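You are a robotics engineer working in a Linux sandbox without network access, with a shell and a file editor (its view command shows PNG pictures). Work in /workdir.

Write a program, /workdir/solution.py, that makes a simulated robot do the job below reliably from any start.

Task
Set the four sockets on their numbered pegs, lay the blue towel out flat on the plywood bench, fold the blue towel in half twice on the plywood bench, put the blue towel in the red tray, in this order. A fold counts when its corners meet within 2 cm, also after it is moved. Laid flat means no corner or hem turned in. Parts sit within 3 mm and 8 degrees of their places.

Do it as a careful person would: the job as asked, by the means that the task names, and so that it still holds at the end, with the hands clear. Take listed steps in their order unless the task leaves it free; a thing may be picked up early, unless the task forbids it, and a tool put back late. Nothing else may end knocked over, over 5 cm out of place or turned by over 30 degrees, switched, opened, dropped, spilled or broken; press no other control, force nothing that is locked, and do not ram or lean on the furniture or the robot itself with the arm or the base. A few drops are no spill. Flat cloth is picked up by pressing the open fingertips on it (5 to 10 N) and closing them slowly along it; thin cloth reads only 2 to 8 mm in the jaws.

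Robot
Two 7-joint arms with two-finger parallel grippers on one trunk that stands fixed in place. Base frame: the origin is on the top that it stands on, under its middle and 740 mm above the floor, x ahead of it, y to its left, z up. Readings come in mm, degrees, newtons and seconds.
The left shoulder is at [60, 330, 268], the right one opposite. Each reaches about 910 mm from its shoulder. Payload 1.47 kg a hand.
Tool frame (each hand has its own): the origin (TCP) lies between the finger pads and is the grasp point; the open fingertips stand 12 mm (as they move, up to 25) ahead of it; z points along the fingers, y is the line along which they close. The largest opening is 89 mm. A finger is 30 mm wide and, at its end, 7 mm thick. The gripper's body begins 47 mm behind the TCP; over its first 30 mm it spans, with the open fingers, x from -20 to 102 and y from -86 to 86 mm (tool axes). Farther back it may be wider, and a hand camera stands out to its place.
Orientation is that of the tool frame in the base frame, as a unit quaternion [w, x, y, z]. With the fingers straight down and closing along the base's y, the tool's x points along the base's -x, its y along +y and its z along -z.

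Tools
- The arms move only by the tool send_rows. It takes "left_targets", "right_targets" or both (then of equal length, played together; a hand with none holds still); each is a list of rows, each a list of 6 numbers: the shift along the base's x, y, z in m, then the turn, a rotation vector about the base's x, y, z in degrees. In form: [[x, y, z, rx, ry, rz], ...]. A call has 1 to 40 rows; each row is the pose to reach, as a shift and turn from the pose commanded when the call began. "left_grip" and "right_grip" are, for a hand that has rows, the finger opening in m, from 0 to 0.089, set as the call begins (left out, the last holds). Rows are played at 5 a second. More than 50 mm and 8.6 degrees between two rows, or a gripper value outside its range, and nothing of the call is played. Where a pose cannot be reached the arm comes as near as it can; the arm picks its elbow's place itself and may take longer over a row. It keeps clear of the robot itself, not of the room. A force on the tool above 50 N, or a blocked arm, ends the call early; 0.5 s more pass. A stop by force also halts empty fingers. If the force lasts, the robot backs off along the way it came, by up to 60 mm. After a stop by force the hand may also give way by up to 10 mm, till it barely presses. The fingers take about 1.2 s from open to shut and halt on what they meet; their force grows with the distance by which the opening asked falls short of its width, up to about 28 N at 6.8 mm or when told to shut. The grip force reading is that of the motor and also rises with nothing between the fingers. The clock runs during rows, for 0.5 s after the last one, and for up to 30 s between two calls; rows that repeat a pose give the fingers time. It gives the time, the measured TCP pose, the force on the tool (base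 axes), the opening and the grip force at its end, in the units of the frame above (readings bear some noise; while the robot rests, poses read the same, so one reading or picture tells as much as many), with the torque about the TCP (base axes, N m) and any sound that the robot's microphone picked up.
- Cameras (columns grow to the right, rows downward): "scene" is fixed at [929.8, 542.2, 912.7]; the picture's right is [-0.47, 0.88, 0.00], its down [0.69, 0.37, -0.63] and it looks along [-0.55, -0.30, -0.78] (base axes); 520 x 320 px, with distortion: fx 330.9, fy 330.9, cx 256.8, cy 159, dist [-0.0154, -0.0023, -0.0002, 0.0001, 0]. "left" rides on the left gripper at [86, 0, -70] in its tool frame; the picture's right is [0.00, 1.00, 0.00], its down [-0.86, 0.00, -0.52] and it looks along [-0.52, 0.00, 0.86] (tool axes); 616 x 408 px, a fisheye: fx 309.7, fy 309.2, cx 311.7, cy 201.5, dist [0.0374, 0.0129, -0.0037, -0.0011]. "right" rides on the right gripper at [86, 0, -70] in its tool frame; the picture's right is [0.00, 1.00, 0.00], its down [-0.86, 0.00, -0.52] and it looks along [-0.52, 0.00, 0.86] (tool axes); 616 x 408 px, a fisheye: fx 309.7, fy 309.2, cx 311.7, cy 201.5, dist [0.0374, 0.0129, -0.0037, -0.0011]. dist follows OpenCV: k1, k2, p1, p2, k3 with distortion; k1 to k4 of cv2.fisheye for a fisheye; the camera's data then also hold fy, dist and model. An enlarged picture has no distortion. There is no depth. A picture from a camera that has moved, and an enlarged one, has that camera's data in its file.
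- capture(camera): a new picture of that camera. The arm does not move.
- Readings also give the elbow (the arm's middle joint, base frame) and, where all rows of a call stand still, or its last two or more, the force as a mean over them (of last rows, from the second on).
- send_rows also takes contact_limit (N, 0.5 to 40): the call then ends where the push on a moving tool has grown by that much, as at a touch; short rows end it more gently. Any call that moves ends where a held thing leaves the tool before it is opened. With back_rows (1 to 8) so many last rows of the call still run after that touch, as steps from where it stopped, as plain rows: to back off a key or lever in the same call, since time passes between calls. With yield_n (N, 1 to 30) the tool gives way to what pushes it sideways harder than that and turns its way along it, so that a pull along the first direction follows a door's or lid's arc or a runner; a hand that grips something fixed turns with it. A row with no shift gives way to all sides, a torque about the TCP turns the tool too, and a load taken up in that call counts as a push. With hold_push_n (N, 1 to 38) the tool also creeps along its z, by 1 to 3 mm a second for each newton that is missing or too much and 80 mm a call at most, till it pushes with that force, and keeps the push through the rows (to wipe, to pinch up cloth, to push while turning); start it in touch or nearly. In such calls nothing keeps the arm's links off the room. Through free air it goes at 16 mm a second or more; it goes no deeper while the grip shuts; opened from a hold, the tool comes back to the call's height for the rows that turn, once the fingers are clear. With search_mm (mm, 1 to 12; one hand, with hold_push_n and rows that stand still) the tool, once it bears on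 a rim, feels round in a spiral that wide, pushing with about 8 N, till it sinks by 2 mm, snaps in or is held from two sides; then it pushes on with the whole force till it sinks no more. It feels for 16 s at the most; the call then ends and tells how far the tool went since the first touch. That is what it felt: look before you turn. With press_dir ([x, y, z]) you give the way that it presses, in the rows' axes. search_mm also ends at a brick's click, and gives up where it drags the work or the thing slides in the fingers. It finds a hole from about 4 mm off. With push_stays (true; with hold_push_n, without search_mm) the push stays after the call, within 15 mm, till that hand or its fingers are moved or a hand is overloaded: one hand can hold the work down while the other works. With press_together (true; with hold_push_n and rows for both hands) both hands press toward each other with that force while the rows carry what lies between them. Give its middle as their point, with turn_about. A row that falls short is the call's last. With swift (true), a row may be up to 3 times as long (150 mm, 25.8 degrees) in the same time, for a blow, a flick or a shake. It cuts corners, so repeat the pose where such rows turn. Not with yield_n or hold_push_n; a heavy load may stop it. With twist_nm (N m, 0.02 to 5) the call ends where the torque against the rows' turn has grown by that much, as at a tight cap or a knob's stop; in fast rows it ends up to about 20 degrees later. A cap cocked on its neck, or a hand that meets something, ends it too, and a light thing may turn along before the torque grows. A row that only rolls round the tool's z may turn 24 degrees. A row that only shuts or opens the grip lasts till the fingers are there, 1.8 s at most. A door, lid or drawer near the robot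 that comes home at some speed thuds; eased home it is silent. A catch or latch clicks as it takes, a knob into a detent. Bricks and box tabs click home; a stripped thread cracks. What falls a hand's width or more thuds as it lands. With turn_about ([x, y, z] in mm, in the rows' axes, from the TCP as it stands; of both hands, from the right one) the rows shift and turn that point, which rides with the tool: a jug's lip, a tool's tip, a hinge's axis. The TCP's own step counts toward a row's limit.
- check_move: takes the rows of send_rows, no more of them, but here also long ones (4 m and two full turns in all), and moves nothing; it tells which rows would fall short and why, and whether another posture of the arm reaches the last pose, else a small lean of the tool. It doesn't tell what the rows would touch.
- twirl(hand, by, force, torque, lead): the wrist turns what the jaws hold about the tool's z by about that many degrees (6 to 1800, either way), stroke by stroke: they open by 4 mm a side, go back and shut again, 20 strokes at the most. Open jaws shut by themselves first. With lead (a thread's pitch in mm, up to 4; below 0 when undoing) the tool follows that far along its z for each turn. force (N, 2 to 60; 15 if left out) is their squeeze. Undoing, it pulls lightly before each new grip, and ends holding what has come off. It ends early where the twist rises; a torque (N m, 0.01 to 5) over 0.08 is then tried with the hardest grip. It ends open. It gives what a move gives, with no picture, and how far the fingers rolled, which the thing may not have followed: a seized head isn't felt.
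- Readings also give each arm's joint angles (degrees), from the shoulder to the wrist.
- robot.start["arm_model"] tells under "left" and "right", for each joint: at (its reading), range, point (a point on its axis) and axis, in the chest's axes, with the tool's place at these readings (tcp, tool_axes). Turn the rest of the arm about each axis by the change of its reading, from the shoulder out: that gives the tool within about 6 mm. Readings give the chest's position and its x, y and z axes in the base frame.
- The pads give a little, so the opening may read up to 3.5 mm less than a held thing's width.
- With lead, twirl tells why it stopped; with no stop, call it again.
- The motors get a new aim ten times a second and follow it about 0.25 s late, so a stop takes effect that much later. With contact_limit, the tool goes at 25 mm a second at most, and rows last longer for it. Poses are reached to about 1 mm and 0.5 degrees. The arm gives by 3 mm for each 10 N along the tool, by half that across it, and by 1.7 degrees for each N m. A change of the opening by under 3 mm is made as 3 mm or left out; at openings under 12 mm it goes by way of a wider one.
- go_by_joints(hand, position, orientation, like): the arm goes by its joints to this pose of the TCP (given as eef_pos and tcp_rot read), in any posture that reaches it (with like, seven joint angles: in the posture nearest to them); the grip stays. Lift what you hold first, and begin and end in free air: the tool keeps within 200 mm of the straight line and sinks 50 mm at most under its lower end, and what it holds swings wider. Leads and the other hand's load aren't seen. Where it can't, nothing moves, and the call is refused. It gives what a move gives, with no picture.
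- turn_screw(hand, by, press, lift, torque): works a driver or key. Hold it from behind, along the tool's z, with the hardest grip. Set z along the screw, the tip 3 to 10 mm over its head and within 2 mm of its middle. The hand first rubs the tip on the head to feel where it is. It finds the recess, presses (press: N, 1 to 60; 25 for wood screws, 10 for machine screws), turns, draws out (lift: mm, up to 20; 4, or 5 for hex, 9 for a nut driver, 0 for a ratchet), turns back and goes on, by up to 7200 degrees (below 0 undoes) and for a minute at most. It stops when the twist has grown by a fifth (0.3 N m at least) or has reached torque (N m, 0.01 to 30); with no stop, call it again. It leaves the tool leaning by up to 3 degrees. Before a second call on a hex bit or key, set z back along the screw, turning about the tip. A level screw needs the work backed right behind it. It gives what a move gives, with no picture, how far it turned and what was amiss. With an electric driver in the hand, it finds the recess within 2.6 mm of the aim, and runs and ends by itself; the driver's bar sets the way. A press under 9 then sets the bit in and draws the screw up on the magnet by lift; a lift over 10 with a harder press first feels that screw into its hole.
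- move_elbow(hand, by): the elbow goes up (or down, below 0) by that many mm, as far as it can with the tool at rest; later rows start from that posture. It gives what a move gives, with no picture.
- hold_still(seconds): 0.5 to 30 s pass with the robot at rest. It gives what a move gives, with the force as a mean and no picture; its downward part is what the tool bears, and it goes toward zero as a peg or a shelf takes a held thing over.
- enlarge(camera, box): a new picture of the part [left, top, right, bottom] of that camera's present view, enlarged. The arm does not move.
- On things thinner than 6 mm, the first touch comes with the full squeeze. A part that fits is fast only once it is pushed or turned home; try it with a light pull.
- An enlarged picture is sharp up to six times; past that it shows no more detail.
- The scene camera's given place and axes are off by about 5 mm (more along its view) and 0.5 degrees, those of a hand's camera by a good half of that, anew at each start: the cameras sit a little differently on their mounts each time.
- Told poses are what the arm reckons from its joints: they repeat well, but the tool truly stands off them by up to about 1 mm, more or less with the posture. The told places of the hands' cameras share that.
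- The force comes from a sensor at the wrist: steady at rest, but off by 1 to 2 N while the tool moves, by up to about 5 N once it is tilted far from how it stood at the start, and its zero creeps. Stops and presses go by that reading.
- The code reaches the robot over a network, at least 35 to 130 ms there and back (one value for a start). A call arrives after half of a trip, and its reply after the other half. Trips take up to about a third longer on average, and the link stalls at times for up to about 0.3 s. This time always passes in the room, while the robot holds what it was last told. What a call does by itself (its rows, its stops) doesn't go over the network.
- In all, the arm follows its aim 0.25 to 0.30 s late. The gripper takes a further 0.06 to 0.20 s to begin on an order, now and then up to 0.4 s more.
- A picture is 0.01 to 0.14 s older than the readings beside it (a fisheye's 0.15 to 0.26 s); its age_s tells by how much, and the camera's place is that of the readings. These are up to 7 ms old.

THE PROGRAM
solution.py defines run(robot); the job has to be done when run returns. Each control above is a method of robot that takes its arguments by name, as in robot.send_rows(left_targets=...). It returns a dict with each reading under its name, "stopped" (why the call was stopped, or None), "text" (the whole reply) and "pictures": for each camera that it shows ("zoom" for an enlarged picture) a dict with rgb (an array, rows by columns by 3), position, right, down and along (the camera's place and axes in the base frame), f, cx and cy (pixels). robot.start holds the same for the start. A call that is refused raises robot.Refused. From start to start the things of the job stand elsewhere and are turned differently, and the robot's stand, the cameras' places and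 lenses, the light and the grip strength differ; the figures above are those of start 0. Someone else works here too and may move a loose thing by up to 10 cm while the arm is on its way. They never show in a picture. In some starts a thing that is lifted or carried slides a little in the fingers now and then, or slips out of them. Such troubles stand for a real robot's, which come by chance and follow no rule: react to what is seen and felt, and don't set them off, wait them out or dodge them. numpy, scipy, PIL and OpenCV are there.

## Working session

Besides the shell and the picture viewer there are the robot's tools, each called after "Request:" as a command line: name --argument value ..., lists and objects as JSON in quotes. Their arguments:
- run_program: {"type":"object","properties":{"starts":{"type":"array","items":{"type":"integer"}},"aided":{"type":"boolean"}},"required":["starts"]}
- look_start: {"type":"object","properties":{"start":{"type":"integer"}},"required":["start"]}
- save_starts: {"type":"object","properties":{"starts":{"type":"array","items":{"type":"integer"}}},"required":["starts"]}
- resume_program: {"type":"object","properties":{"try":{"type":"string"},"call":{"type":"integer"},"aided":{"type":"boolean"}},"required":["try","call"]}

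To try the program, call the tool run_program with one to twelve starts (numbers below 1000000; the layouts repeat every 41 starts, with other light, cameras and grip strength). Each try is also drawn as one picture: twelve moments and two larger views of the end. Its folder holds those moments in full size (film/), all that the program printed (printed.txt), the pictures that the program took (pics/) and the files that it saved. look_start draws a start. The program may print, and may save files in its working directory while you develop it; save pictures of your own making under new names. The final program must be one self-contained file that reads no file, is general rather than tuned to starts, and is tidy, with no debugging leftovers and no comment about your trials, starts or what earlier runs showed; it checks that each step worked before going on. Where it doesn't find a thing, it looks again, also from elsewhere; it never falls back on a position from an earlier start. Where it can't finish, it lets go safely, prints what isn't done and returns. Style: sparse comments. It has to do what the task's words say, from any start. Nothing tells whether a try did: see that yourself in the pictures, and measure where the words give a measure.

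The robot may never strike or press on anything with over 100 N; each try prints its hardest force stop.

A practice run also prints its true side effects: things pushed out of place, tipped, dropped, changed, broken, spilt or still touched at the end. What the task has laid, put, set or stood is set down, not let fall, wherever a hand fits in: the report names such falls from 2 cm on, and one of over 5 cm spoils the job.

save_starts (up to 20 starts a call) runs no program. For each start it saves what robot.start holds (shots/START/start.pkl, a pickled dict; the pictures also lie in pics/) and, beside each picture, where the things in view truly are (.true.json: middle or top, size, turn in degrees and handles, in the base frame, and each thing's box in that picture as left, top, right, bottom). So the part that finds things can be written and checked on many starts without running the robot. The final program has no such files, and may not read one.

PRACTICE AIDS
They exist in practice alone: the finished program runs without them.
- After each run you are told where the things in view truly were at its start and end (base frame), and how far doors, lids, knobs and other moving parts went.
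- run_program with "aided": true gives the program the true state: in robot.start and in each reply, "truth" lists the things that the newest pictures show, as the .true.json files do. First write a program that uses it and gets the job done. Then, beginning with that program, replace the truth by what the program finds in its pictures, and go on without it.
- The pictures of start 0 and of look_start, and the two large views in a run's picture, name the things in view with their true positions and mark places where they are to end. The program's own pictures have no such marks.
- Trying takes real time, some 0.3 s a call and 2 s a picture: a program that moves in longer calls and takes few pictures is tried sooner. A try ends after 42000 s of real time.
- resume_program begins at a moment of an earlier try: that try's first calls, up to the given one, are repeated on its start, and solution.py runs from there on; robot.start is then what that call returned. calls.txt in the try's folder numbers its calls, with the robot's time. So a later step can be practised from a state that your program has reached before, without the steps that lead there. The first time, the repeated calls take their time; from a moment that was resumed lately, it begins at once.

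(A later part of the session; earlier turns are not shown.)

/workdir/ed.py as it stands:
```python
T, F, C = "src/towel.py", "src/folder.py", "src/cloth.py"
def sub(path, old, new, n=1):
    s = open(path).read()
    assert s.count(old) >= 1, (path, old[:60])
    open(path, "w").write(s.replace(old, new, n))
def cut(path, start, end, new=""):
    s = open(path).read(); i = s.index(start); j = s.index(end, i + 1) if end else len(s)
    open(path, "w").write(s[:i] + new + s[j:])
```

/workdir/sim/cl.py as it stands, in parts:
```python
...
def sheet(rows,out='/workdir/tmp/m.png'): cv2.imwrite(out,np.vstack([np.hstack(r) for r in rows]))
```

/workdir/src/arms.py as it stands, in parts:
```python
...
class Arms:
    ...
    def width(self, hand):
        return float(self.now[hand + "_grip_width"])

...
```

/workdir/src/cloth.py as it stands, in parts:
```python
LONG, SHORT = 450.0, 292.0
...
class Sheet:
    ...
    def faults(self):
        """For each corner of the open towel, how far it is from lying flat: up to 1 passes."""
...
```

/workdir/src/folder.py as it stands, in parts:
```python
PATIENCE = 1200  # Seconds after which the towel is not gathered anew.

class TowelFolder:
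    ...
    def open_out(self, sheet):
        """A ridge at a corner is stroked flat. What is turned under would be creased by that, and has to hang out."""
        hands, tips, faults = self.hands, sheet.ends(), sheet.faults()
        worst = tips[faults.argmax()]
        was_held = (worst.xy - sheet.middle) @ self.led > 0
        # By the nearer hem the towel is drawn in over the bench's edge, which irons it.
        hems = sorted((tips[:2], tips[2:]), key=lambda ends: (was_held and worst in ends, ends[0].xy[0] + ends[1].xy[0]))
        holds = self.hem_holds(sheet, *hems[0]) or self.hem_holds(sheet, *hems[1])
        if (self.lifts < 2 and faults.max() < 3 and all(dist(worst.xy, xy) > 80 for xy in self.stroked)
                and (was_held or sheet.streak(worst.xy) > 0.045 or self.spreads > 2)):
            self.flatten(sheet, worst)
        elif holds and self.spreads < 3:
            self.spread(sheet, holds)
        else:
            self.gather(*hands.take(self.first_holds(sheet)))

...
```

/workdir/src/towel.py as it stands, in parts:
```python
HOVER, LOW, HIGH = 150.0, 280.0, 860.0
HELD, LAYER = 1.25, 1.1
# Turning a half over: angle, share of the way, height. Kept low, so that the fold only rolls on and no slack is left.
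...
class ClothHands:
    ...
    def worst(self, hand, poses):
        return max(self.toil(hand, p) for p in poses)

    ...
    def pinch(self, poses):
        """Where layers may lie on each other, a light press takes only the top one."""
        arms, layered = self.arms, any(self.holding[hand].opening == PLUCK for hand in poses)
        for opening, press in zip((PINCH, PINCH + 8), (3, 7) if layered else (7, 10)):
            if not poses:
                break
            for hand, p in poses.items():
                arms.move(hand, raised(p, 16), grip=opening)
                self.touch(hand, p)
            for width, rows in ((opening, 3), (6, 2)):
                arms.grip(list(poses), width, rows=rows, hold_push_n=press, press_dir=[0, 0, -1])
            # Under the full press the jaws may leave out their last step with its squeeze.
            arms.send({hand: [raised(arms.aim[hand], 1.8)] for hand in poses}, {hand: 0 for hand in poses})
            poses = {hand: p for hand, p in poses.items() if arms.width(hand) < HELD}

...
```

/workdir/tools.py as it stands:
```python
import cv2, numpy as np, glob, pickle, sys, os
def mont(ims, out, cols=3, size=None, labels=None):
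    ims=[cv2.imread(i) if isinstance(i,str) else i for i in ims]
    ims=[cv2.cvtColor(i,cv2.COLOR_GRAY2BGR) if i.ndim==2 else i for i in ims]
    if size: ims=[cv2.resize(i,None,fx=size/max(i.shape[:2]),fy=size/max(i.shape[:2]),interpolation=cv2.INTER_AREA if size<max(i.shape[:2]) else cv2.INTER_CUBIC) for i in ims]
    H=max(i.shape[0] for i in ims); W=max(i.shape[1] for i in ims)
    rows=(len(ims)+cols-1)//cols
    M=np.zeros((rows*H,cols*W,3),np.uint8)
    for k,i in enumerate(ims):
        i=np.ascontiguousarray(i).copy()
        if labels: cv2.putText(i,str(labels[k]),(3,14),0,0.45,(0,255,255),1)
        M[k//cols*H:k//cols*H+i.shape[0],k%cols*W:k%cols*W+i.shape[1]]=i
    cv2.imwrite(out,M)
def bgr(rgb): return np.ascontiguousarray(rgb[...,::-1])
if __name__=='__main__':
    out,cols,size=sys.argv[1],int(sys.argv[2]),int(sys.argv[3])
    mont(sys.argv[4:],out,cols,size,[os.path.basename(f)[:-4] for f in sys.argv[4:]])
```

```bash
cd /workdir && diff src_bak135/towel.py src_bak136/towel.py; diff src_bak135/folder.py src_bak136/folder.py; diff src_bak135/arms.py src_bak136/arms.py; cat runs/136_start{312,316,319}/printed.txt; head -c 1500 runs/136_start319/calls.txt
```

```text
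155c155
<                 way = [(self.holds[1] - self.holds[0]) @ self.n - 2, (self.far + self.near - 2 * bite.tip) @ self.out + 9]
---
>                 way = [(self.holds[1] - self.holds[0]) @ self.n, (self.far + self.near - 2 * bite.tip) @ self.out + 8]
415c415
<     def lay_places(self, shape, full_drag, sides, onward, last):
---
>     def lay_places(self, shape, full_drag, sides, onward, last=7, beyond=0):
429,430c429,432
<             for back, weight in ((0, 1), (hang + drag + 45, 0.15)):
<                 cost += weight * (self.awkward("left", place(span / 2, back)) + self.awkward("right", place(-span / 2, back)))
---
>             for hand in HANDS:
>                 end, start = (place(self.worker.side(hand) * span / 2, back) for back in (0, hang + drag + 45))
>                 close = np.maximum(0, 200 - np.linalg.norm(end - self.arms.shoulder[hand][:2], axis=1))
>                 cost += self.awkward(hand, end) + (close / 7) ** 2 + 0.15 * self.awkward(hand, start)
435c437
<                 yield cost[best], Landing(self.cells[best], angle, n, self.descent(hang, drag, last, dipping[best]), 35)
---
>                 yield cost[best], Landing(self.cells[best], angle, n, self.descent(hang, drag, last, dipping[best]), beyond)
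642a645
>             self.worker.park(other(hand))
644,645c647,650
<             arms.attempt({hand: [self.aloft(hand, self.centre + t * way, z, arms.azimuth(hand, self.centre))
<                                  for t, z in ((-60, 520), (70, 40))]}, speed=200)
---
>             down = [self.aloft(hand, self.centre + t * way, z, arms.azimuth(hand, self.centre)) for t, z in ((-60, 520), (70, 35))]
>             if arms.attempt({hand: down}, speed=200):
>                 arms.unwind(hand, down[0], PLAIN)
>                 arms.attempt({hand: down}, speed=200)
22c22,23
<             except Trouble:
---
>             except Trouble as trouble:
>                 print(f"Setback at {self.arms.now['t']:.0f} s: {trouble}.")
29c30
<         raise Trouble("the towel is not " + ("laid out and folded" if self.loose is None else "in the tray"))
---
>         raise Trouble("the towel is not " + ("in the tray" if self.loose is not None else "folded" if self.lifts else "laid flat"))
43,44c44,45
<         shear = dist(tips[0].xy, tips[2].xy) - dist(tips[1].xy, tips[3].xy) + 15 * self.stretched
<         if self.lifts > 1 or sheet.faults().max() > min(0.96 + 0.07 * self.tries, 1.45) + 0.3 * bool(self.smoothings):
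---
>         shear = dist(tips[0].xy, tips[2].xy) - dist(tips[1].xy, tips[3].xy) + 14 * self.stretched
>         if self.lifts > 1 or sheet.faults().max() > min(0.96 + 0.04 * self.tries, 1.45) + 0.3 * bool(self.smoothings):
47c48
<         elif abs(shear) > 11 + 4 * self.smoothings ** 2:
---
>         elif abs(shear) > 10 + 2 * self.smoothings ** 2:
57,61c58,64
<         k = faults.argmax()
<         worst = tips[k]
<         holds = self.hem_holds(sheet, tips[k ^ 2], tips[k ^ 3], 13) or self.hem_holds(sheet, worst, tips[k ^ 1], 17)
<         if (self.lifts < 2 and faults[k] < 3 and all(dist(worst.xy, xy) > 80 for xy in self.stroked)
<                 and ((worst.xy - sheet.middle) @ self.led > 0 or sheet.streak(worst.xy) > 0.045 or self.spreads > 2)):
---
>         worst = tips[faults.argmax()]
>         was_held = (worst.xy - sheet.middle) @ self.led > 0
>         # By the nearer hem the towel is drawn in over the bench's edge, which irons it.
>         hems = sorted((tips[:2], tips[2:]), key=lambda ends: (was_held and worst in ends, ends[0].xy[0] + ends[1].xy[0]))
>         holds = self.hem_holds(sheet, *hems[0]) or self.hem_holds(sheet, *hems[1])
>         if (self.lifts < 2 and faults.max() < 3 and all(dist(worst.xy, xy) > 80 for xy in self.stroked)
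>                 and (was_held or sheet.streak(worst.xy) > 0.045 or self.spreads > 2)):
73c76,77
<         """Strokes two opposite corners apart."""
---
>         """Strokes two opposite corners apart, or else one of them."""
>         hands = self.hands
76c80,81
<         self.hands.stroke(self.hands.pairs(*spots), min(16, abs(shear) / 3.8))
---
>         singles = [option for spot in spots for option in hands.singles(HANDS, spot, 100)]
>         hands.stroke(cheapest(hands.pairs(*spots), 9) + singles, min(14, (abs(shear) - 8) / 3.6))
78,79c83,84
<     def hem_holds(self, sheet, a, b, flaw):
<         if max(a.flaw, b.flaw) < flaw and -26 < dist(a.xy, b.xy) - LONG < 10 and sheet.area > 0.6 * LONG * SHORT:
---
>     def hem_holds(self, sheet, a, b):
>         if max(a.flaw, b.flaw) < 20 and -34 < dist(a.xy, b.xy) - LONG < 10 and sheet.area > 0.6 * LONG * SHORT:
131,132c136,137
<     def lay(self, shape, drag, sides, onward, last=7):
<         place = self.hands.lay(self.hands.lay_places(shape, drag, sides, onward, last))
---
>     def lay(self, shape, drag, sides, onward, **ending):
>         place = self.hands.lay(self.hands.lay_places(shape, drag, sides, onward, **ending))
133a139,140
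>         for hand in HANDS:
>             self.arms.lift_elbow(hand)
216c223
<         self.led = self.lay([(225, -60), (225, 262), (-225, 262), (-225, -60)], 70, [side], onward, 26)
---
>         self.led = self.lay([(225, -60), (225, 262), (-225, 262), (-225, -60)], 70, [side], onward, last=26, beyond=35)
271a279,280
>         if not self.fold_places:
>             raise Trouble("no edge of the bench is within reach to fold at")
Setback at 789 s: the towel slipped.
Setback at 523 s: the towel slipped.
Setback at 638 s: a move was cut short: stopped in row 20 (left hand): the held thing left the tool; the commanded pose is now the measured one.
Setback at 833 s: the towel slipped.
Setback at 394 s: the towel slipped.
Setback at 568 s: the towel slipped.
Setback at 834 s: a move was cut short: left hand out of reach, approached as far as the arm can.
1 4.4 s send_rows
2 7.8 s send_rows
3 8.8 s hold_still
4 8.8 s capture
5 8.9 s capture
6 11.9 s send_rows
7 12.9 s hold_still
8 12.9 s capture
9 13.0 s capture
10 15.8 s send_rows
11 16.8 s hold_still
12 16.9 s capture
13 16.9 s capture
14 22.8 s send_rows
15 22.8 s check_move
16 26.8 s send_rows
17 27.9 s send_rows
18 29.0 s hold_still
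19 29.0 s enlarge
20 29.5 s check_move
21 31.9 s send_rows
22 32.9 s hold_still
23 33.0 s enlarge
24 34.5 s send_rows
25 36.8 s go_by_joints
26 36.8 s check_move
27 36.9 s check_move
28 42.7 s send_rows
29 44.4 s send_rows
30 45.8 s send_rows
31 50.8 s send_rows
32 51.8 s hold_still
33 51.9 s enlarge
34 53.2 s send_rows
35 55.3 s send_rows
36 56.5 s send_rows
37 57.4 s send_rows
38 58.5 s hold_still
39 58.5 s enlarge
40 60.0 s send_rows
41 64.8 s go_by_joints
42 64.9 s check_move
43 70.3 s send_rows
44 71.3 s hold_still
45 71.3 s enlarge
46 71.8 s check_move
47 71.8 s check_move
48 74.4 s send_rows
49 76.2 s send_rows
50 77.5 s send_rows
51 81.1 s send_rows
52 82.2 s hold_still
53 82.2 s enlarge
54 83.5 s send_rows
55 85.2 s send_rows
56 86.4 s send_rows
57 87.3 s send_rows
58 88.4 s hold_still
59 88.4 s enlarge
60 88.7 s check_move
61 91.3 s send_rows
62 92.3 s hold_still
63 92.4 s enlarge
64 94.2 s send_rows
65 96.5 s go_by_joints
66 96.5 s check_move
67 96.6 s check_move
68 102.3 s send_rows
69 104.1 s send_rows
70 105.5 s send_rows
71 110.0 s send_rows
72 111.1 s hold_still
73 111.1 s enlarge
74 112.5 s send_rows
75 114.4 s send_rows
76 11
```

```bash
cd /workdir && cat src/dbg.py; cat src/arms.py
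```

```text
import pickle, time
np.set_printoptions(suppress=True, precision=1, linewidth=250)
_n = [0]
_log = open("log.txt", "a")
def log(*a):
    print(*a, file=_log, flush=True)
def keep(name, obj):
    _n[0] += 1
    if isinstance(obj, Picture):
        obj = obj.data
    pickle.dump(obj, open(f"{_n[0]:03d}_{name}.pkl", "wb"))
def truth(A, word):
    return [t for t in A.now.get("truth", []) if word in t["name"]]
def brief(A, hand, tag=""):
    log(tag, hand[0], "t", A.now["t"], A.pos(hand), A.aim[hand][3:].round(), "F", A.force(hand), "w", A.width(hand), A.now[hand+"_grip_force"], "q", A.joints(hand).round().astype(int), "ez", A.now[hand+"_elbow"][2])
def towel_truth(A, tag=""):
    for t in truth(A, "towel"):
        log(tag, "towel", np.array(t["own_corners"]).astype(int).tolist(), t["lies_open"], t["top_z"])
def snap(A, centre=(380, 120, 50), half=330, name="s"):
    if not hasattr(A, "scene0"):
        A.scene0 = Picture(A.robot.start["pictures"]["scene"]) if "scene" in A.robot.start.get("pictures", {}) else Picture(A.robot.capture(camera="scene")["pictures"]["scene"])
    p = A.scene0
    uv = p.project(np.array(centre, float)); r = half * p.f[0] / dist(centre, p.pos)
    z = A.note(A.robot.enlarge(camera="scene", box=[int(k) for k in (max(0, uv[0]-r), max(0, uv[1]-r), min(p.w, uv[0]+r), min(p.h, uv[1]+r))]))
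    towel_truth(A, name)
    return z
def corners(A):
    return np.array(truth(A, "towel")[0]["own_corners"])
def bench_xy(A, u, v):
    b = [t for t in A.robot.start["truth"] if "bench" in t["name"]][0]
    e = toward(b["yaw"])
    return np.array(b["top"][:2]) + u*e + v*across(e)
_take = Eyes.take
def _keep_take(self, hand, box=None):
    P = _take(self, hand, box); A = self.arms
    if hand == "scene":
        keep("scene", dict(P.data, truth=A.now.get("truth"), hand=hand, t=A.now["t"], error=self.error.get(hand), wood=self.wood.get(hand))); return P
    keep(hand + ("_zoom" if box else ""), dict(P.data, truth=A.now.get("truth"), tcp=A.pos(hand), aim=A.aim[hand].copy(), hand=hand, width=A.width(hand), t=A.now["t"], error=self.error.get(hand), wood=self.wood.get(hand)))
    return P
Eyes.take = _keep_take
def _fmt(v):
    if isinstance(v, Socket): return f"S{v.k}({v.foot.round(1)} tilt {v.tilt:.1f} yaw {v.yaw():.1f})"
    if isinstance(v, Rail): return f"Rail({v.middle.round(1)} {v.yaw:.1f} {v.lift:.1f})"
    if isinstance(v, (Picture,)): return "P"
    if isinstance(v, np.ndarray): return str(v.round(1)) if v.size < 13 else "arr"
    if isinstance(v, (list, tuple)): return "(" + ", ".join(_fmt(x) for x in v[:8]) + ")"
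    if isinstance(v, dict): return "{" + ", ".join(f"{k}: {_fmt(x)}" for k, x in v.items()) + "}"
    if isinstance(v, float): return f"{v:.2f}"
    return str(v)[:110] if isinstance(v, (str, int, bool, np.generic, type(None))) else type(v).__name__
_A = []
def trace(cls, *names, args=True):
    for name in names:
        def wrap_(f, name=name):
            def g(*a, **k):
                t0 = time.process_time()
                r = f(*a, **k)
                log(f"[{_A[0].now['t'] if _A else 0} #{_n[0]} cpu{time.process_time()-t0:.1f}] {name}", _fmt(a[1:]) if args else "", "->", _fmt(r))
                return r
            return g
        f = cls.__dict__[name]
        setattr(cls, name, staticmethod(wrap_(f.__func__)) if isinstance(f, staticmethod) else wrap_(f))
_init = Arms.__init__
def _init2(self, robot):
    _A.append(self); _init(self, robot)
    self.robot = _Spy(robot)
_why = [""]
class _Spy:
    def __init__(self, robot): self._r = robot
    def __getattr__(self, k): return getattr(self._r, k)
    def check_move(self, **k):
        r = self._r.check_move(**k); t = r["text"]; _why[0] = t[t.find("(") + 1:][:70].replace("\n", " "); return r
Arms.__init__ = _init2
_send = Arms.send
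def _send2(self, tracks, grips=None, **o):
    r = _send(self, tracks, grips, **o)
    if r or o or grips:
        for h in tracks: brief(self, h, f"   {'HALT ' + r[:150] if r else ''} {grips or ''} {o or ''}")
    for h in tracks:
        if self.now[h + "_elbow"][2] < 330: log("LOW ELBOW", h, self.now[h + "_elbow"], self.joints(h))
    return r
Arms.send = _send2
_possible = Arms.possible
def _possible2(self, ways):
    r = _possible(self, ways)
    if not r: log("   impossible", {h: _fmt(w[-1]) for h, w in ways.items()}, _why[0])
    return r
Arms.possible = _possible2
trace(SocketSetter, "choose", "held", "look_from", "locate")
trace(Socket, "find"); trace(Rail, "refined", args=False)
def fingertip(opening):
    return 25 - 13 * (opening / OPEN) ** 2.6


def hand_points(opening):
    """The hand's outside, in tool axes."""
    steps = ((0, 0), (7, 0), (7, 9), (13, 19), (13, 32), (23, 42), (38, 58))
    fingers = [(x, side * (opening / 2 + out), fingertip(opening) - back)
               for x in np.linspace(-15, 15, 5) for out, back in steps for side in (1, -1)]
    blocks = (((-20, 20), (-45, -15, 15, 45), (-47,)), ((-38, 38), (-45, -15, 15, 45), (-70, -100, -150, -210)),
              ((-72,), (-25, 0, 25), (-85, -105, -125)), ((55, 75, 102), (-18, 0, 18), (-52, -85)))
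    return np.array(fingers + [p for block in blocks for p in itertools.product(*block)], float)


def hand_gap(a, b):
    if dist(a[:3], b[:3]) > 480:
        return math.inf
    return spatial.distance.cdist(*(p[:3] + tool_rot(p).apply(hand_points(40)) for p in (a, b))).min()


def turn_rate(a, b):
    """By how much the tool would turn from a to b at its highest rate on the way."""
    rots = [tool_rot(p) for p in np.linspace(a, b, 13)]
    return 12 * math.degrees(max((r * s.inv()).magnitude() for r, s in zip(rots, rots[1:])))


class Arms:
    """Both arms in absolute terms. Yaw is not wrapped, so that it follows the last joint."""

    def __init__(self, robot):
        self.robot = robot
        self.now = {}
        self.aim = {}
        self.moving = False
        self.note(robot.start)
        model = robot.start["arm_model"]
        self.shoulder = {h: np.array(model[h]["point"][0]) + robot.start["chest position"] for h in HANDS}
        for hand in HANDS:
            sign = -np.sign(model[hand]["axis"][0][2])
            self.aim[hand] = pose(self.pos(hand), 0, self.azimuth(hand, self.pos(hand)) + sign * self.joints(hand)[6])
            self.settle(hand)

    def note(self, reply):
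        self.now.update({k: v for k, v in reply.items() if k != "pictures"})
        return reply

    def pos(self, hand):
        return np.array(self.now[hand + "_eef_pos"], float)

    def rot(self, hand):
        w, x, y, z = self.now[hand + "_tcp_rot"]
        return Rotation.from_quat([x, y, z, w])

    def force(self, hand):
        return np.array(self.now[hand + "_wrist_force"], float)

    def width(self, hand):
        return float(self.now[hand + "_grip_width"])

    def joints(self, hand):
        return np.array(self.now[hand + "_joint angles"], float)

    def outward(self, hand, xy):
        return unit(np.asarray(xy[:2]) - self.shoulder[hand][:2])

    def azimuth(self, hand, xy):
        return heading(self.outward(hand, xy))

    def radius(self, hand, xy):
        return dist(xy[:2], self.shoulder[hand][:2])

    def wrist(self, hand, p):
        """Where the wrist comes to stand, from the shoulder."""
        return p[:3] + swing(p[4:]).apply(at(-76 * self.outward(hand, p), 247)) - self.shoulder[hand]

    def stretch(self, hand, p):
        wrist = self.wrist(hand, p)
        if wrist[2] < 0 and math.hypot(*wrist[:2]) < 300:
            wrist[2] = 0
        return float(np.linalg.norm(wrist))

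    def wrist_angles(self, hand, p):
        """About how far the wrist is bent and the last joint stands from its middle, with the elbow up."""
        wrist, plain = self.wrist(hand, p), p[3] - self.azimuth(hand, p)
        span = np.linalg.norm(wrist)
        dip = math.acos(min(1, (span ** 2 + FOREARM ** 2 - UPPER_ARM ** 2) / (2 * FOREARM * span))) - math.asin(wrist[2] / span)
        forearm = tool_rot(p).apply(at(math.cos(dip) * unit(wrist[:2]), -math.sin(dip)), inverse=True)
        return heading((forearm[2], math.hypot(*forearm[:2]))), abs(plain + wrap(heading(forearm) - plain))

    def strain(self, hand, p):
        """How awkward a pose is for the arm."""
        (bend, twist), stretch = self.wrist_angles(hand, p), self.stretch(hand, p)
        apart = min(self.radius(other(hand), p[:3] + swing(p[4:]).apply(UP * back)) for back in (80, 247))
        if twist > 205 or not 130 < stretch < 665 or apart < 228 or abs(heading(self.wrist(hand, p))) > 135:
            return math.inf
        excess = ((26 - bend) / 3, (twist - 150) / 8, (190 - stretch) / 25, (stretch - 570) / 40, (280 - apart) / 30)
        return (twist / 100) ** 2 + sum(max(0, e) ** 2 for e in excess) + math.hypot(*p[4:]) / 30

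    def reaching(self, hand, xy, z, yaw=None):
        """Fingers as nearly down as the arm's length allows."""
        yaw = self.aim[hand][3] if yaw is None else yaw
        out = self.outward(hand, xy)
        sense = 1 if self.stretch(hand, pose(xy, z, yaw)) > 400 else -1
        for lean in range(0, 64, 3):
            p = pose(xy, z, yaw, sense * lean * out)
            if 190 < self.stretch(hand, p) < 620:
                break
        return p

    def settle(self, hand):
        """Take the measured pose as the commanded one."""
        self.aim[hand] = pose_of(self.pos(hand), self.rot(hand), self.aim[hand][3])

    def easy_yaw(self, hand, xy, yaw, period=360.0):
        """The equivalent of yaw that keeps the last joint nearest its middle."""
        middle = self.azimuth(hand, xy)
        return middle + wrap(yaw - middle, period)

    def here(self, hand, xy=None, z=None, yaw=None, lean=None):
        now = self.aim[hand]
        return pose(now if xy is None else xy, now[2] if z is None else z,
                    now[3] if yaw is None else yaw, now[4:] if lean is None else lean)

    def rows(self, hand, poses):
        """Past half a turn the rotation vector grows on instead of flipping."""
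        start, turn, rows = self.aim[hand], np.zeros(3), []
        for p in poses:
            short = (tool_rot(p) * tool_rot(start).inv()).as_rotvec(degrees=True)
            turn = min(short, short - 360 * unit(short), key=lambda v: dist(v, turn))
            rows.append(np.r_[(p[:3] - start[:3]) / 1000, turn].tolist())
        return rows

    def send(self, tracks, grips=None, **options):
        """One call; tracks maps a hand to its poses, row by row. Tells whether it was cut short."""
        for hand, poses in tracks.items():
            options[hand + "_targets"] = self.rows(hand, poses)
        for hand, opening in (grips or {}).items():
            options[hand + "_grip"] = float(np.clip(opening, 0, OPEN)) / 1000
        try:
            reply = self.note(self.robot.send_rows(**options))
        except self.robot.Refused as refusal:
            raise Trouble("a move was refused") from refusal
        self.moving = True
        halt = reply["stopped"] or next((key for key in reply if "out of reach" in key), None)
        for hand, poses in tracks.items():
            self.aim[hand] = np.array(poses[-1], float)
            if halt or "hold_push_n" in options:
                self.settle(hand)
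        return halt

    def tracks(self, ways, speed):
        """Rows through the way points of each hand, leg by leg in step."""
        here = {h: self.aim[h] for h in ways}
        tracks = {h: [] for h in ways}
        for leg in range(len(next(iter(ways.values())))):
            count = 0
            for h in ways:
                step = ways[h][leg] - here[h]
                sinking = step[2] < 0 and ways[h][leg][2] < 130
                count = max(count, math.ceil(np.linalg.norm(step[:3]) / min(speed / 5, 48) - 0.01),
                            math.ceil(-step[2] / 18 - 0.01) * sinking,
                            math.ceil(turn_rate(here[h], ways[h][leg]) / 8.3 - 0.01))
            for h in ways:
                tracks[h] += list(np.linspace(here[h], ways[h][leg], count + 1)[1:])
                here[h] = ways[h][leg]
        return {h: t or [ways[h][-1]] for h, t in tracks.items()}

    def way(self, hand, goal, z, start=None):
        """Up to height z, round the arm's own foot, and down."""
        start = self.aim[hand] if start is None else start
        a, b = raised(start, max(0, z - start[2])), raised(goal, max(0, z - goal[2]))
        points, first, last = [a], self.azimuth(hand, a), self.azimuth(hand, b)
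        nearest = min(self.radius(hand, p) for p in np.linspace(a, b, 11))
        if nearest < 220 and abs(last - first) > 30:
            for share in np.linspace(0, 1, 2 + int(abs(last - first) / 30))[1:-1]:
                radius = max(230, (1 - share) * self.radius(hand, a) + share * self.radius(hand, b))
                xy = self.shoulder[hand][:2] + radius * toward(first + share * (last - first))
                points.append(np.r_[xy, (a + share * (b - a))[2:]])
        return points + [b, goal]

    def withdraw(self, hand, z):
        """Up to height z; where that is barred, back along the fingers or away from the robot."""
        for _ in range(4):
            p = self.aim[hand]
            if p[2] > z - 3 or not self.attempt({hand: [self.here(hand, z=z)]}):
                return
            p = self.aim[hand]
            for way in (swing(p[4:]).apply(UP), at(unit(p[:2]), 1), at(self.outward(hand, p), 1),
                        at(self.outward(other(hand), p), 0.3)):
                steps = [p + np.r_[d * way, 0, 0, 0] for d in (10, 20, 30)]
                if self.possible({hand: steps}) and not self.attempt({hand: steps[-1:]}):
                    break

    def astray(self, hand):
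        """Whether the upper arm has rolled so far that rows may soon lead nowhere."""
        return abs(self.joints(hand)[2]) > 65

    def lift_elbow(self, hand):
        if self.astray(hand):
            with contextlib.suppress(self.robot.Refused):
                self.note(self.robot.move_elbow(hand=hand, by=200))

    def unwind(self, hand, goal, like):
        self.withdraw(hand, 220)
        x, y, z, w = tool_rot(goal).as_quat()
        try:
            self.note(self.robot.go_by_joints(hand=hand, position=goal[:3].tolist(), orientation=[w, x, y, z], like=like))
        except self.robot.Refused:
            return
        self.aim[hand], self.moving = goal, True
        self.settle(hand)

    def clashes(self, tracks):
        """Whether these rows bring one hand against the other."""
        least = min(12, hand_gap(*self.aim.values()) - 2)
        return any(hand_gap(*row) < least for row in zip(*(tracks.get(h, itertools.repeat(self.aim[h])) for h in HANDS)))

    def possible(self, ways):
        if self.clashes(self.tracks(ways, 240)):
            return False
        here = {h: self.aim[h] for h in ways}
        tracks = {h: [] for h in ways}
        for leg in zip(*ways.values()):
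            if all(np.allclose(p, here[h]) for h, p in zip(ways, leg)):
                continue
            count = 1 + int(max(np.abs(p - here[h])[3:].sum() for h, p in zip(ways, leg)) / 60)
            for h, p in zip(ways, leg):
                tracks[h] += list(np.linspace(here[h], p, count + 1)[1:])
                here[h] = p
        if not any(tracks.values()):
            return True
        picks = np.unique(np.linspace(0, max(map(len, tracks.values())) - 1, 40).round().astype(int))
        try:
            reply = self.robot.check_move(**{h + "_targets": self.rows(h, np.array(t)[picks]) for h, t in tracks.items()})
        except self.robot.Refused:
            return False
        return not any("fall short" in key for key in reply)

    def attempt(self, ways, speed=240.0, grips=None, **options):
        tracks = self.tracks(ways, speed)
        if self.clashes(tracks):
            return "the hands would touch"
        while True:
            total = len(next(iter(tracks.values())))
            count = 1
            while count < min(40, total) and all(
                    np.abs(t[count][3:] - self.aim[h][3:]).sum() < 170 for h, t in tracks.items()):
                count += 1
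            halt = self.send({h: t[:count] for h, t in tracks.items()}, grips, **options)
            if halt or count == total:
                return halt
            tracks, grips = {h: t[count:] for h, t in tracks.items()}, None

    def follow(self, ways, **options):
        halt = self.attempt(ways, **options)
        if halt:
            raise Trouble("a move was cut short: " + halt)

    def move(self, hand, *way, grip=None, **options):
        self.follow({hand: list(way)}, grips=None if grip is None else {hand: grip}, **options)

    def grip(self, hands, opening, rows=1, **options):
        hands = [hands] if isinstance(hands, str) else hands
        self.send({h: [self.aim[h]] * rows for h in hands}, {h: opening for h in hands}, **options)

    def wait(self, seconds):
        self.note(self.robot.hold_still(seconds=seconds))
        self.moving = False
```

```bash
cd /workdir && grep -n -A24 'STEP spread' runs/137_start214/log.txt | cut -c1-230 | head -70; cat > tmp/sl.py <<'EOF'
import sys,re,glob,numpy as np,collections
ok=[];bad=[]
for d in sorted(sum((glob.glob(f'runs/{a}*') for a in sys.argv[1:]),[])):
    L=open(d+'/log.txt').read().split('\n'); step=None; w={}; cur=None
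    for l in L:
        m=re.search('STEP (\w+)',l)
        if m:
            if cur and m[1]=='unpinch': ok.append(cur); 
            cur=None; step=m[1]; w={}
        m=re.search(r"': 0\}  ([lr]) t .* w ([\d.-]+) ([\d.]+)",l)
        if m: w[m[1]]=(float(m[2]),float(m[3]))
        if 'take  ->' in l and step in('spread','take_peak'): cur=(step,d[5:],dict(w))
        if cur and ('slipped' in l or 'left the tool' in l): bad.append(cur); cur=None
for s in ('spread','take_peak'):
    print(s,'ok',sorted(min(v[0] for v in c[2].values()) for c in ok if c[0]==s))
    print(s,'bad',[(c[1],c[2]) for c in bad if c[0]==s])
EOF
python3 tmp/sl.py 130 131 132 133 134 135 137
```

```text
136:[337.5 #40] STEP spread
137-    {'left': 36.0}  l t 340.5 [450.1 290.2 150.2] [-9.  0.  0.] F [ 0.  -0.3 -0.1] w 36.5 0.2 q [-37 -12  43 140  10  50 -11] ez 563.0
138-    {'right': 36.0}  r t 345.3 [192.2  25.5 149.9] [99.  0.  0.] F [0.5 0.5 0.1] w 35.9 0.1 q [ 38 -13  31 142   9  49 -36] ez 563.9
139-    {'left': 36.0}  l t 349.6 [451.4 292.5  40. ] [-9.  0.  0.] F [-0.5 -0.3  0.1] w 36.5 0.0 q [-37   9  41 145 -13  29   6] ez 550.8
140-   HALT stopped in row 2 (left hand): the force on the tool changed by as much as was asked; the commanded pose now lies on the row's line, as far along as th  {'contact_limit': 4} l t 351.1 [452.  293.3  26.3] [-9.  0.  0.] F
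141-    {'right': 36.0}  r t 352.0 [189.9  28.5  39.4] [99.  0.  0.] F [0.2 0.8 0.5] w 35.9 0.0 q [ 37   6  32 147  -7  28 -24] ez 554.0
142-   HALT stopped in row 2 (right hand): the force on the tool changed by as much as was asked; the commanded pose now lies on the row's line, as far along as t  {'contact_limit': 4} r t 353.5 [189.8  28.9  26.4] [99. -0. -0.] F
143-    {'left': 36.0, 'right': 36.0} {'hold_push_n': 7, 'press_dir': [0, 0, -1]} l t 354.7 [452.4 293.2  26.1] [-9.  0.  0.] F [-2.2 -0.1  7.9] w 36.5 0.2 q [-35  12  38 144 -18  27   9] ez 545.1
144-    {'left': 36.0, 'right': 36.0} {'hold_push_n': 7, 'press_dir': [0, 0, -1]} r t 354.7 [190.   29.   26.1] [99. -0. -0.] F [-1.1 -0.5  8.6] w 36.5 1.0 q [ 38   9  31 147 -10  25 -21] ez 550.0
145-    {'left': 6, 'right': 6} {'hold_push_n': 7, 'press_dir': [0, 0, -1]} l t 357.1 [453.  292.8  26.4] [-9.  0.  0.] F [-1.1 -0.4  7.5] w 5.9 1.1 q [-34  12  38 144 -18  27  10] ez 545.0
146-    {'left': 6, 'right': 6} {'hold_push_n': 7, 'press_dir': [0, 0, -1]} r t 357.1 [189.9  29.7  26.2] [99. -0.  0.] F [-1.4  0.2  8.1] w 4.1 0.9 q [ 38   9  31 147 -10  25 -22] ez 550.0
147-    {'left': 0, 'right': 0}  l t 358.5 [452.2 292.7  26.5] [-9.  0.  0.] F [ 0.1 -1.4  2.6] w 2.4 27.7 q [-34  12  38 145 -18  27  10] ez 546.1
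148-    {'left': 0, 'right': 0}  r t 358.5 [190.   29.5  26.3] [99. -0.  0.] F [0.3 2.2 2.7] w 1.6 28.3 q [ 38   9  30 147 -11  26 -21] ez 549.9
149-[358.5 #42 cpu0.3] take  -> {left: ([450.3 291.2  24.   -9.    0.   -0. ], Spot), right: ([193.2  26.1  24.   98.7  -0.    0. ], Spot)}
150-   HALT stopped in row 1 (right hand): the force on the tool changed by as much as was asked; the commanded pose now lies on the row's line, as far along as t  {'contact_limit': 2.2} l t 363.6 [452.5 294.6 330.7] [-9. -0. -0.]
151-   HALT stopped in row 1 (right hand): the force on the tool changed by as much as was asked; the commanded pose now lies on the row's line, as far along as t  {'contact_limit': 2.2} r t 363.6 [187.4  27.7 331.9] [99. -0. -0.]
152-     {'contact_limit': 2.2} l t 364.7 [462.4 301.1 334. ] [-9.  0.  0.] F [-0.4 -0.3 -0.1] w 2.4 27.8 q [-36 -18  34 114  10  81 -14] ez 560.0
153-     {'contact_limit': 2.2} r t 364.7 [180.4  20.4 332.8] [99.  0.  0.] F [0.1 0.9 0. ] w 0.0 22.7 q [ 38 -24  27 120  10  82 -37] ez 554.8
154-[364.7 #42] TROUBLE in spread: the towel slipped
155-    {'right': 30}  r t 366.1 [180.6  20.4 333.1] [99.  0.  0.] F [0.2 1.2 0.1] w 30.0 0.1 q [ 38 -24  26 121  11  81 -38] ez 554.1
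156-[367.5 #42] STEP gather
157-[367.5 #42] STEP catch
158-    {'right': 89.0}  r t 382.4 [ 270.1 -137.8  302. ] [-101.   11.   59.] F [0.  1.1 0.1] w 88.3 0.0 q [-22 -70  12 169  70  94  78] ez 414.9
159-    {'right': 89.0}  r t 385.8 [ 393.7 -145.4  399.3] [-71. -20.  57.] F [ 0.2  1.1 -0.1] w 88.3 0.0 q [-20 -14  14 118  56 104  63] ez 565.0
160-    {'right': 89.0}  r t 388.4 [ 458.8 -106.4  394.1] [-41. -45.  39.] F [0.3 0.9 0.1] w 88.3 0.1 q [-10  23  22  76  41 118  62] ez 520.0
--
258:[682.2 #65] STEP spread
259-    {'left': 36.0}  l t 685.2 [427.6 263.4 151.2] [9. 0. 0.] F [-0.7 -0.5 -0.1] w 35.9 0.1 q [-41 -19  50 143  19  51   4] ez 556.0
260-    {'right': 36.0}  r t 690.8 [186.5 -47.2 150.2] [99.  0.  0.] F [0.1 0.9 0.2] w 35.6 0.1 q [ 20 -36  45 154  30  57 -57] ez 526.9
261-    {'left': 36.0}  l t 695.2 [428.  267.   40.7] [9. 0. 0.] F [-0.2 -0.6 -0.1] w 35.9 0.0 q [-46   7  54 149 -11  28  26] ez 555.1
262-   HALT stopped in row 2 (left hand): the force on the tool changed by as much as was asked; the commanded pose now lies on the row's line, as far along as th  {'contact_limit': 4} l t 696.8 [428.5 267.9  26.5] [ 9. -0. -0.] F
263-    {'right': 36.0}  r t 697.6 [183.7 -43.5  39.8] [99.  0.  0.] F [0.1 1.  0.4] w 35.6 0.1 q [  7 -12  64 160  25  27 -50] ez 559.0
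264-   HALT stopped in row 2 (right hand): the force on the tool changed by as much as was asked; the commanded pose now lies on the row's line, as far along as t  {'contact_limit': 4} r t 699.1 [184.8 -44.1  26.2] [99. -0.  0.] F
265-    {'left': 36.0, 'right': 36.0} {'hold_push_n': 7, 'press_dir': [0, 0, -1]} l t 700.4 [428.4 267.7  25.9] [ 9. -0.  0.] F [-2.8  0.4  8.7] w 36.5 0.4 q [-45  11  51 148 -20  26  33] ez 549.0
266-    {'left': 36.0, 'right': 36.0} {'hold_push_n': 7, 'press_dir': [0, 0, -1]} r t 700.4 [184.8 -42.9  26. ] [99. -0.  0.] F [-0.5 -1.6 10.4] w 36.5 1.0 q [  0  -7  70 161  17  22 -44] ez 561.0
267-    {'left': 6, 'right': 6} {'hold_push_n': 7, 'press_dir': [0, 0, -1]} l t 706.2 [428.7 267.8  26.4] [ 8.  0. -0.] F [0.1 0.5 4.7] w 5.9 0.5 q [-45  11  51 148 -20  26  33] ez 548.9
268-    {'left': 6, 'right': 6} {'hold_push_n': 7, 'press_dir': [0, 0, -1]} r t 706.2 [184.6 -42.3  26.4] [99. -0.  0.] F [-0.9 -1.   9.6] w 5.7 0.0 q [  0  -6  70 161  17  22 -44] ez 561.1
269-    {'left': 0, 'right': 0}  l t 708.3 [427.7 267.9  26.2] [ 8.  0. -0.] F [ 0.4 -1.1  3.5] w 2.4 28.5 q [-45  11  51 149 -20  26  33] ez 550.2
270-    {'left': 0, 'right': 0}  r t 708.3 [183.8 -43.6  26.6] [99. -0.  0.] F [0.4 0.7 0.6] w 0.0 18.6 q [  1  -7  70 161  18  22 -45] ez 560.9
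271-    {'right': 44.0}  r t 709.7 [182.8 -45.9  37.9] [99.  0.  0.] F [0.2 1.  0.1] w 44.0 0.1 q [  7 -12  65 161  25  26 -49] ez 559.1
272-   HALT stopped in row 2 (right hand): the force on the tool changed by as much as was asked; the commanded pose now lies on the row's line, as far along as t  {'contact_limit': 4} r t 711.2 [183.1 -46.5  25.3] [98. -0.  0.] F
273-    {'right': 44.0} {'hold_push_n': 10, 'press_dir': [0, 0, -1]} r t 712.4 [183.9 -44.5  25.1] [98.  0.  0.] F [-0.6 -0.3  9.9] w 44.0 1.4 q [  1  -7  70 161  17  22 -44] ez 561.0
274-    {'right': 6} {'hold_push_n': 10, 'press_dir': [0, 0, -1]} r t 714.4 [184.4 -43.1  26.3] [99.  0.  0.] F [0.1 2.  9.3] w 6.5 1.8 q [  1  -7  69 161  18  22 -44] ez 561.1
275-    {'right': 0}  r t 715.8 [184.1 -43.8  26.4] [99.  0.  0.] F [2.4 3.1 2.1] w 1.9 26.1 q [  1  -8  70 161  18  22 -44] ez 560.9
276-[715.8 #67 cpu0.5] take  -> {left: ([427.8 263.3  24.    8.7   0.    0. ], Spot), right: ([185.7 -47.4  24.   98.6  -0.    0. ], Spot)}
277-   HALT stopped in row 1 (right hand): the force on the tool changed by as much as was asked; the commanded pose now lies on the row's line, as far along as t  {'contact_limit': 2.2} l t 720.0 [426.4 266.8 331.2] [8. 0. 0.] F 
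278-   HALT stopped in row 1 (right hand): the force on the tool changed by as much as was asked; the commanded pose now lies on the row's line, as far along as t  {'contact_limit': 2.2} r t 720.0 [183.2 -45.9 331. ] [98.  0.  0.]
279-   HALT stopped in row 1 (left hand): the force on the tool changed by as much as was asked; the commanded pose now lies on the row's line, as far along as th  {'contact_limit': 2.2} l t 721.2 [429.2 267.8 333.8] [ 8. -0. -0.]
280-   HALT stopped in row 1 (left hand): the force on the tool changed by as much as was asked; the commanded pose now lies on the row's line, as far along as th  {'contact_limit': 2.2} r t 721.2 [182.8 -45.5 333.9] [98.  0. -0.]
281-[721.2 #67 cpu0.0] tauten  -> 398.43
282-[721.2 #67 cpu0.1] hoist  -> None
spread ok [1.6, 1.6, 1.6, 1.6, 1.6, 1.6, 1.6, 1.6, 1.6, 1.7, 1.7, 1.9, 1.9, 1.9, 1.9, 1.9, 1.9, 1.9, 1.9, 1.9, 1.9, 1.9, 2.0, 2.0, 2.0, 2.0, 2.0, 2.0, 2.0, 2.0, 2.0, 2.0, 2.0, 2.0, 2.0, 2.0, 2.1, 2.1, 2.1, 2.3, 2.3, 2.3, 2.3, 2.3, 2.3, 2.4, 2.4, 2.4, 2.4, 2.4, 2.4, 2.4, 2.4, 2.4, 2.4, 2.5, 2.5, 2.5, 2.7]
spread bad [('133_start136', {'l': (2.3, 27.3), 'r': (1.3, 26.0)}), ('133_start139', {'l': (1.8, 28.2), 'r': (2.1, 28.0)}), ('135_start308', {'l': (1.9, 23.3), 'r': (1.6, 11.1)}), ('135_start325', {'l': (1.5, 21.9), 'r': (2.0, 21.5)}), ('135_start325', {'l': (1.5, 21.4), 'r': (1.5, 22.3)}), ('137_start130', {'l': (1.6, 28.1), 'r': (2.3, 13.7)}), ('137_start214', {'l': (2.4, 27.7), 'r': (1.6, 28.3)}), ('137_start302', {'l': (2.4, 24.2), 'r': (1.5, 23.6)}), ('137_start315', {'l': (1.9, 28.2), 'r': (2.6, 27.9)})]
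take_peak ok [1.6, 1.9, 1.9, 1.9, 1.9, 1.9, 1.9, 1.9, 1.9, 2.0, 2.0, 2.0, 2.0, 2.0, 2.0, 2.0, 2.0, 2.0, 2.0, 2.0, 2.0, 2.0, 2.1, 2.1, 2.2, 2.2, 2.3, 2.3, 2.3, 2.3, 2.3, 2.3, 2.3, 2.3, 2.3, 2.3, 2.3, 2.3, 2.3, 2.3, 2.4, 2.4, 2.4, 2.4, 2.4, 2.4, 2.4, 2.4, 2.4, 2.4, 2.4, 2.4, 2.4, 2.4, 2.4, 2.4, 2.4, 2.4, 2.4, 2.4, 2.4, 2.4, 2.5, 2.5, 2.5, 2.5, 2.5, 2.5, 2.5, 3.9]
take_peak bad [('132_start119', {'r': (1.6, 19.5)}), ('132_start126', {'r': (1.7, 22.8)}), ('134_start222', {'r': (2.0, 27.8)}), ('135_start308', {'r': (1.3, 22.2)})]/workdir/tmp/sl.py:6: SyntaxWarning: invalid escape sequence '\w'
  m=re.search('STEP (\w+)',l)
```

```bash
cd /workdir && cmp solution.py sol_136.py && diff -rq src src_bak136; cat > tmp/sl2.py <<'EOF'
import sys,re,glob,numpy as np,collections
W=collections.defaultdict(list)
for d in sorted(sum((glob.glob(f'runs/{a}*') for a in sys.argv[1:]),[])):
    L=open(d+'/log.txt').read().split('\n'); step=None; w={}; n=0
    for i,l in enumerate(L):
        m=re.search(r'STEP (\w+)',l)
        if m: step=m[1]; w={}; n=0
        if 'LOOK' in l: step='first'; w={}; n=0
        m=re.search(r"': 0\}  ([lr]) t .* w ([\d.-]+) ([\d.]+)",l)
        if m: w[m[1]]=float(m[2])
        if "44.0}" in l: n=1
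        if 'take  ->' in l and w:
            nxt=next((x for x in L[i+1:] if 'TROUBLE' in x or 'LOOK' in x or 'level  ->' in x or 'unpinch' in x),'')
            W[step,n,('slipped' in nxt or 'left the tool' in nxt)].append(min(w.values()))
for k in sorted(W): print(k,sorted(collections.Counter(W[k]).items()))
EOF
python3 tmp/sl2.py 130 131 132 133 134 135 137
```

```text
('first', 0, False) [(1.6, 3), (1.7, 1), (1.8, 1), (1.9, 16), (2.0, 13), (2.1, 6), (2.2, 1), (2.3, 2), (2.4, 3), (2.5, 1), (2.7, 2), (2.8, 3), (2.9, 3), (3.1, 2), (3.2, 8), (3.3, 1), (3.4, 1), (3.6, 2), (4.0, 2), (4.1, 1), (4.3, 1), (4.7, 1), (4.9, 1), (6.5, 1), (6.9, 1), (7.0, 1), (7.1, 1), (7.2, 1), (7.7, 1), (8.1, 1)]
('first', 0, True) [(1.4, 1), (1.9, 1)]
('first', 1, False) [(2.0, 2)]
('fold', 0, False) [(2.2, 1), (2.3, 13), (2.4, 21), (2.5, 9)]
('spread', 0, False) [(1.6, 8), (1.7, 2), (1.9, 4), (2.0, 7), (2.3, 2), (2.4, 3), (2.5, 1)]
('spread', 0, True) [(1.3, 1), (1.5, 3), (1.6, 3), (1.8, 1), (1.9, 1)]
('spread', 1, False) [(1.6, 1), (1.9, 7), (2.0, 7), (2.1, 3), (2.3, 4), (2.4, 7), (2.5, 2), (2.7, 1)]
('take_peak', 0, False) [(1.6, 1), (1.9, 11), (2.0, 15), (2.1, 3), (2.2, 2), (2.3, 21), (2.4, 20), (2.5, 8), (2.6, 1)]
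('take_peak', 0, True) [(1.3, 1), (1.6, 1), (1.7, 1), (2.0, 1)]
('take_peak', 1, False) [(2.4, 2), (2.6, 1), (3.9, 1)]
```

```bash
cd /workdir && python3 - <<'EOF'
from ed import *
sub(T, "HELD, LAYER = 1.25, 1.1", "HELD, FIRM, LAYER = 1.25, 1.85, 1.1")
sub(T, "poses = {hand: p for hand, p in poses.items() if arms.width(hand) < HELD}", "poses = {hand: p for hand, p in poses.items() if arms.width(hand) < FIRM}")
sub(T, '"""Where layers may lie on each other, a light press takes only the top one."""', '"""Where layers may lie on each other, a light press takes only the top one. A scant pinch is taken anew."""')
sub(F, "PATIENCE = 1200", "PATIENCE = 3600")
sub(F, "min(0.96 + 0.04 * self.tries, 1.45)", "min(0.96 + 0.02 * self.tries, 1.25)")
sub(F, """        if (self.lifts < 2 and faults.max() < 3 and all(""", """        creased = self.spreads and not was_held and worst.flaw > 9.5 and sheet.area > 0.87 * LONG * SHORT
        if (not creased and self.lifts < 2 and faults.max() < 3 and all(""")
sub(F, "elif holds and self.spreads < 3:", "elif not creased and holds and self.spreads < 3:")
EOF
diff -r src src_bak136; ls old | head -50; ls runs/135_start325 runs/135_start325/film; ls shots | head -50; grep -n "Over\|overhang\|fold" runs/135_start325/log.txt | head
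```

```text
diff -r src/folder.py src_bak136/folder.py
1c1
< PATIENCE = 3600  # Seconds after which the towel is not gathered anew.
---
> PATIENCE = 1200  # Seconds after which the towel is not gathered anew.
45c45
<         if self.lifts > 1 or sheet.faults().max() > min(0.96 + 0.02 * self.tries, 1.25) + 0.3 * bool(self.smoothings):
---
>         if self.lifts > 1 or sheet.faults().max() > min(0.96 + 0.04 * self.tries, 1.45) + 0.3 * bool(self.smoothings):
63,64c63
<         creased = self.spreads and not was_held and worst.flaw > 9.5 and sheet.area > 0.87 * LONG * SHORT
<         if (not creased and self.lifts < 2 and faults.max() < 3 and all(dist(worst.xy, xy) > 80 for xy in self.stroked)
---
>         if (self.lifts < 2 and faults.max() < 3 and all(dist(worst.xy, xy) > 80 for xy in self.stroked)
67c66
<         elif not creased and holds and self.spreads < 3:
---
>         elif holds and self.spreads < 3:
diff -r src/towel.py src_bak136/towel.py
2c2
< HELD, FIRM, LAYER = 1.25, 1.85, 1.1
---
> HELD, LAYER = 1.25, 1.1
310c310
<         """Where layers may lie on each other, a light press takes only the top one. A scant pinch is taken anew."""
---
>         """Where layers may lie on each other, a light press takes only the top one."""
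322c322
<             poses = {hand: p for hand, p in poses.items() if arms.width(hand) < FIRM}
---
>             poses = {hand: p for hand, p in poses.items() if arms.width(hand) < HELD}
arms.py
cloth.py
cloth2.py
cloth3.py
folder.py
folder2.py
folder3.py
folder4.py
folder5.py
sockets.py
src_090
src_107
src_2221
towel.py
towel2.py
towel3.py
towel4.py
towel5.py
runs/135_start325:
001_left.pkl
002_right.pkl
003_left.pkl
004_right.pkl
005_left.pkl
006_right.pkl
007_left_zoom.pkl
008_left_zoom.pkl
009_left_zoom.pkl
010_left_zoom.pkl
011_left_zoom.pkl
012_left_zoom.pkl
013_left_zoom.pkl
014_left_zoom.pkl
015_left_zoom.pkl
016_left_zoom.pkl
017_left_zoom.pkl
018_left_zoom.pkl
019_left_zoom.pkl
020_left.pkl
021_right.pkl
022_left.pkl
023_right.pkl
024_left.pkl
025_right.pkl
026_right.pkl
027_right.pkl
028_left.pkl
029_left.pkl
030_left.pkl
031_right.pkl
032_right.pkl
033_right.pkl
034_left.pkl
035_left.pkl
036_left.pkl
037_left.pkl
038_right.pkl
039_right.pkl
040_right.pkl
041_right.pkl
042_left.pkl
043_left.pkl
044_left.pkl
045_left.pkl
046_right.pkl
047_left.pkl
048_left.pkl
049_right.pkl
050_left.pkl
051_left.pkl
052_right.pkl
053_left.pkl
054_left.pkl
055_left.pkl
056_left.pkl
057_left.pkl
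058_left.pkl
059_right.pkl
060_right.pkl
061_right.pkl
062_left.pkl
063_left.pkl
064_right.pkl
calls.txt
film
film.png
log.txt
pics
printed.txt
solution.py

runs/135_start325/film:
00_0s.png
01_28s.png
02_62s.png
03_87s.png
04_126s.png
05_157s.png
06_220s.png
07_273s.png
08_383s.png
09_473s.png
10_616s.png
11_682s.png
0
1
10
11
12
13
14
15
16
17
18
19
2
20
21
22
23
24
25
26
27
28
29
3
30
31
32
33
34
35
36
37
38
39
4
40
41
42
43
5
6
7
8
82
9
266:[677.6 #64] STEP fold
268:[677.6 #64] TROUBLE in fold: the towel is out of reach
269:TROUBLE end the towel is not laid out and folded
```

```bash
cd /workdir && cat tmp/smoke.py; ls -t tmp/*.py | head -30; cat lib.py | head -60
```

```text
from off import *
import types
sys.path.insert(0,'/workdir'); os.chdir('/workdir')
from lib import dev
for run,k,ns,led in (('135_start301',14,(57,60,92),(37,-37,-37)),('135_start302',15,(47,50),(-37,-37)),('135_start309',22,(44,47,94),(-37,143,-37)),('135_start310',23,(43,46),(37,37)),('135_start305',18,(54,57),(-37,143))):
    F=layout(k); F.plan_folds()
    for n,a in zip(ns,led):
        P=dev(glob.glob(f'runs/{run}/{n:03d}_*.pkl')[0]); s=Sheet(F.bench,[P],np.array([380,100.])); F.led=toward(a); F.tries=0; F.stretched=1; F.smoothings=0; F.stroked=[]
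        F.spread=lambda sheet,h: print('   spread',[sp.xy.round() for _,sp in cheapest(h)[0][1].values()])
        F.hands.stroke=lambda o,p: print('   stroke',round(p,1),[(round(c),list(g)) for c,g in cheapest(o,12)][::4])
        F.hands.take=lambda o: print('   take',len(list(o))) or ['left']; F.gather=lambda h: print('   gather')
        print(run,n,s.faults().round(1),[round(t.flaw) for t in s.ends()],s.corners().round().tolist()); F.advance(s)
tmp/sl2.py
tmp/sl.py
tmp/tr.py
tmp/px.py
tmp/pq.py
tmp/dgeo.py
tmp/pw.py
tmp/pv.py
tmp/hp.py
tmp/hg3.py
tmp/hg2.py
tmp/pk.py
tmp/smoke.py
tmp/land3.py
tmp/seq.py
tmp/dmap.py
tmp/rel.py
tmp/hs.py
tmp/cl.py
tmp/e.py
tmp/ln.py
tmp/mk1.py
tmp/ed2.py
tmp/ed1.py
tmp/land2.py
tmp/cy.py
tmp/hg.py
tmp/sh2.py
tmp/dl.py
tmp/sh.py
import sys,pickle,json,glob,os,time
for _f in os.environ.get('MODS','base arms edges eyes things bench sockets cloth towel folder').split():
    if os.path.exists(f'/workdir/src/{_f}.py'): exec(compile(open(f'/workdir/src/{_f}.py').read(),f'/workdir/src/{_f}.py','exec'))
from tools import *
np.set_printoptions(suppress=True,precision=2,linewidth=220)
def load(f):
    d=pickle.load(open(f,'rb')); return Picture(d)
def survey(folder,n=6):
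    Ps=[load(f) for f in sorted(glob.glob(folder+'/*.pkl'))[:n]]
    E=Eyes(None)
    for h in HANDS: E.learn(h,[P for P in Ps if P.data['hand']==h])
    T={}
    for P in Ps:
        for t in P.data['truth'] or []: T[t['name']+('t' if 'top' in t else '')]=t
    return E,[E.develop(P.data['hand'],P) for P in Ps],T
def dev(f):
    P=load(f); E=Eyes(None); h=P.data['hand']; E.error[h]=P.data['error']; E.wood[h]=P.data['wood']; return E.develop(h,P)
NAMES=[n+' millimetre socket' for n in ('thirteen','seventeen','nineteen','twenty-four')]
def true_pegs(T):
    b=T['plywood bencht']; e=toward(b['yaw']); return np.array([np.array(b['top'][:2])-402*e+(-140+(k-1.5)*52)*across(e) for k in range(4)])
```

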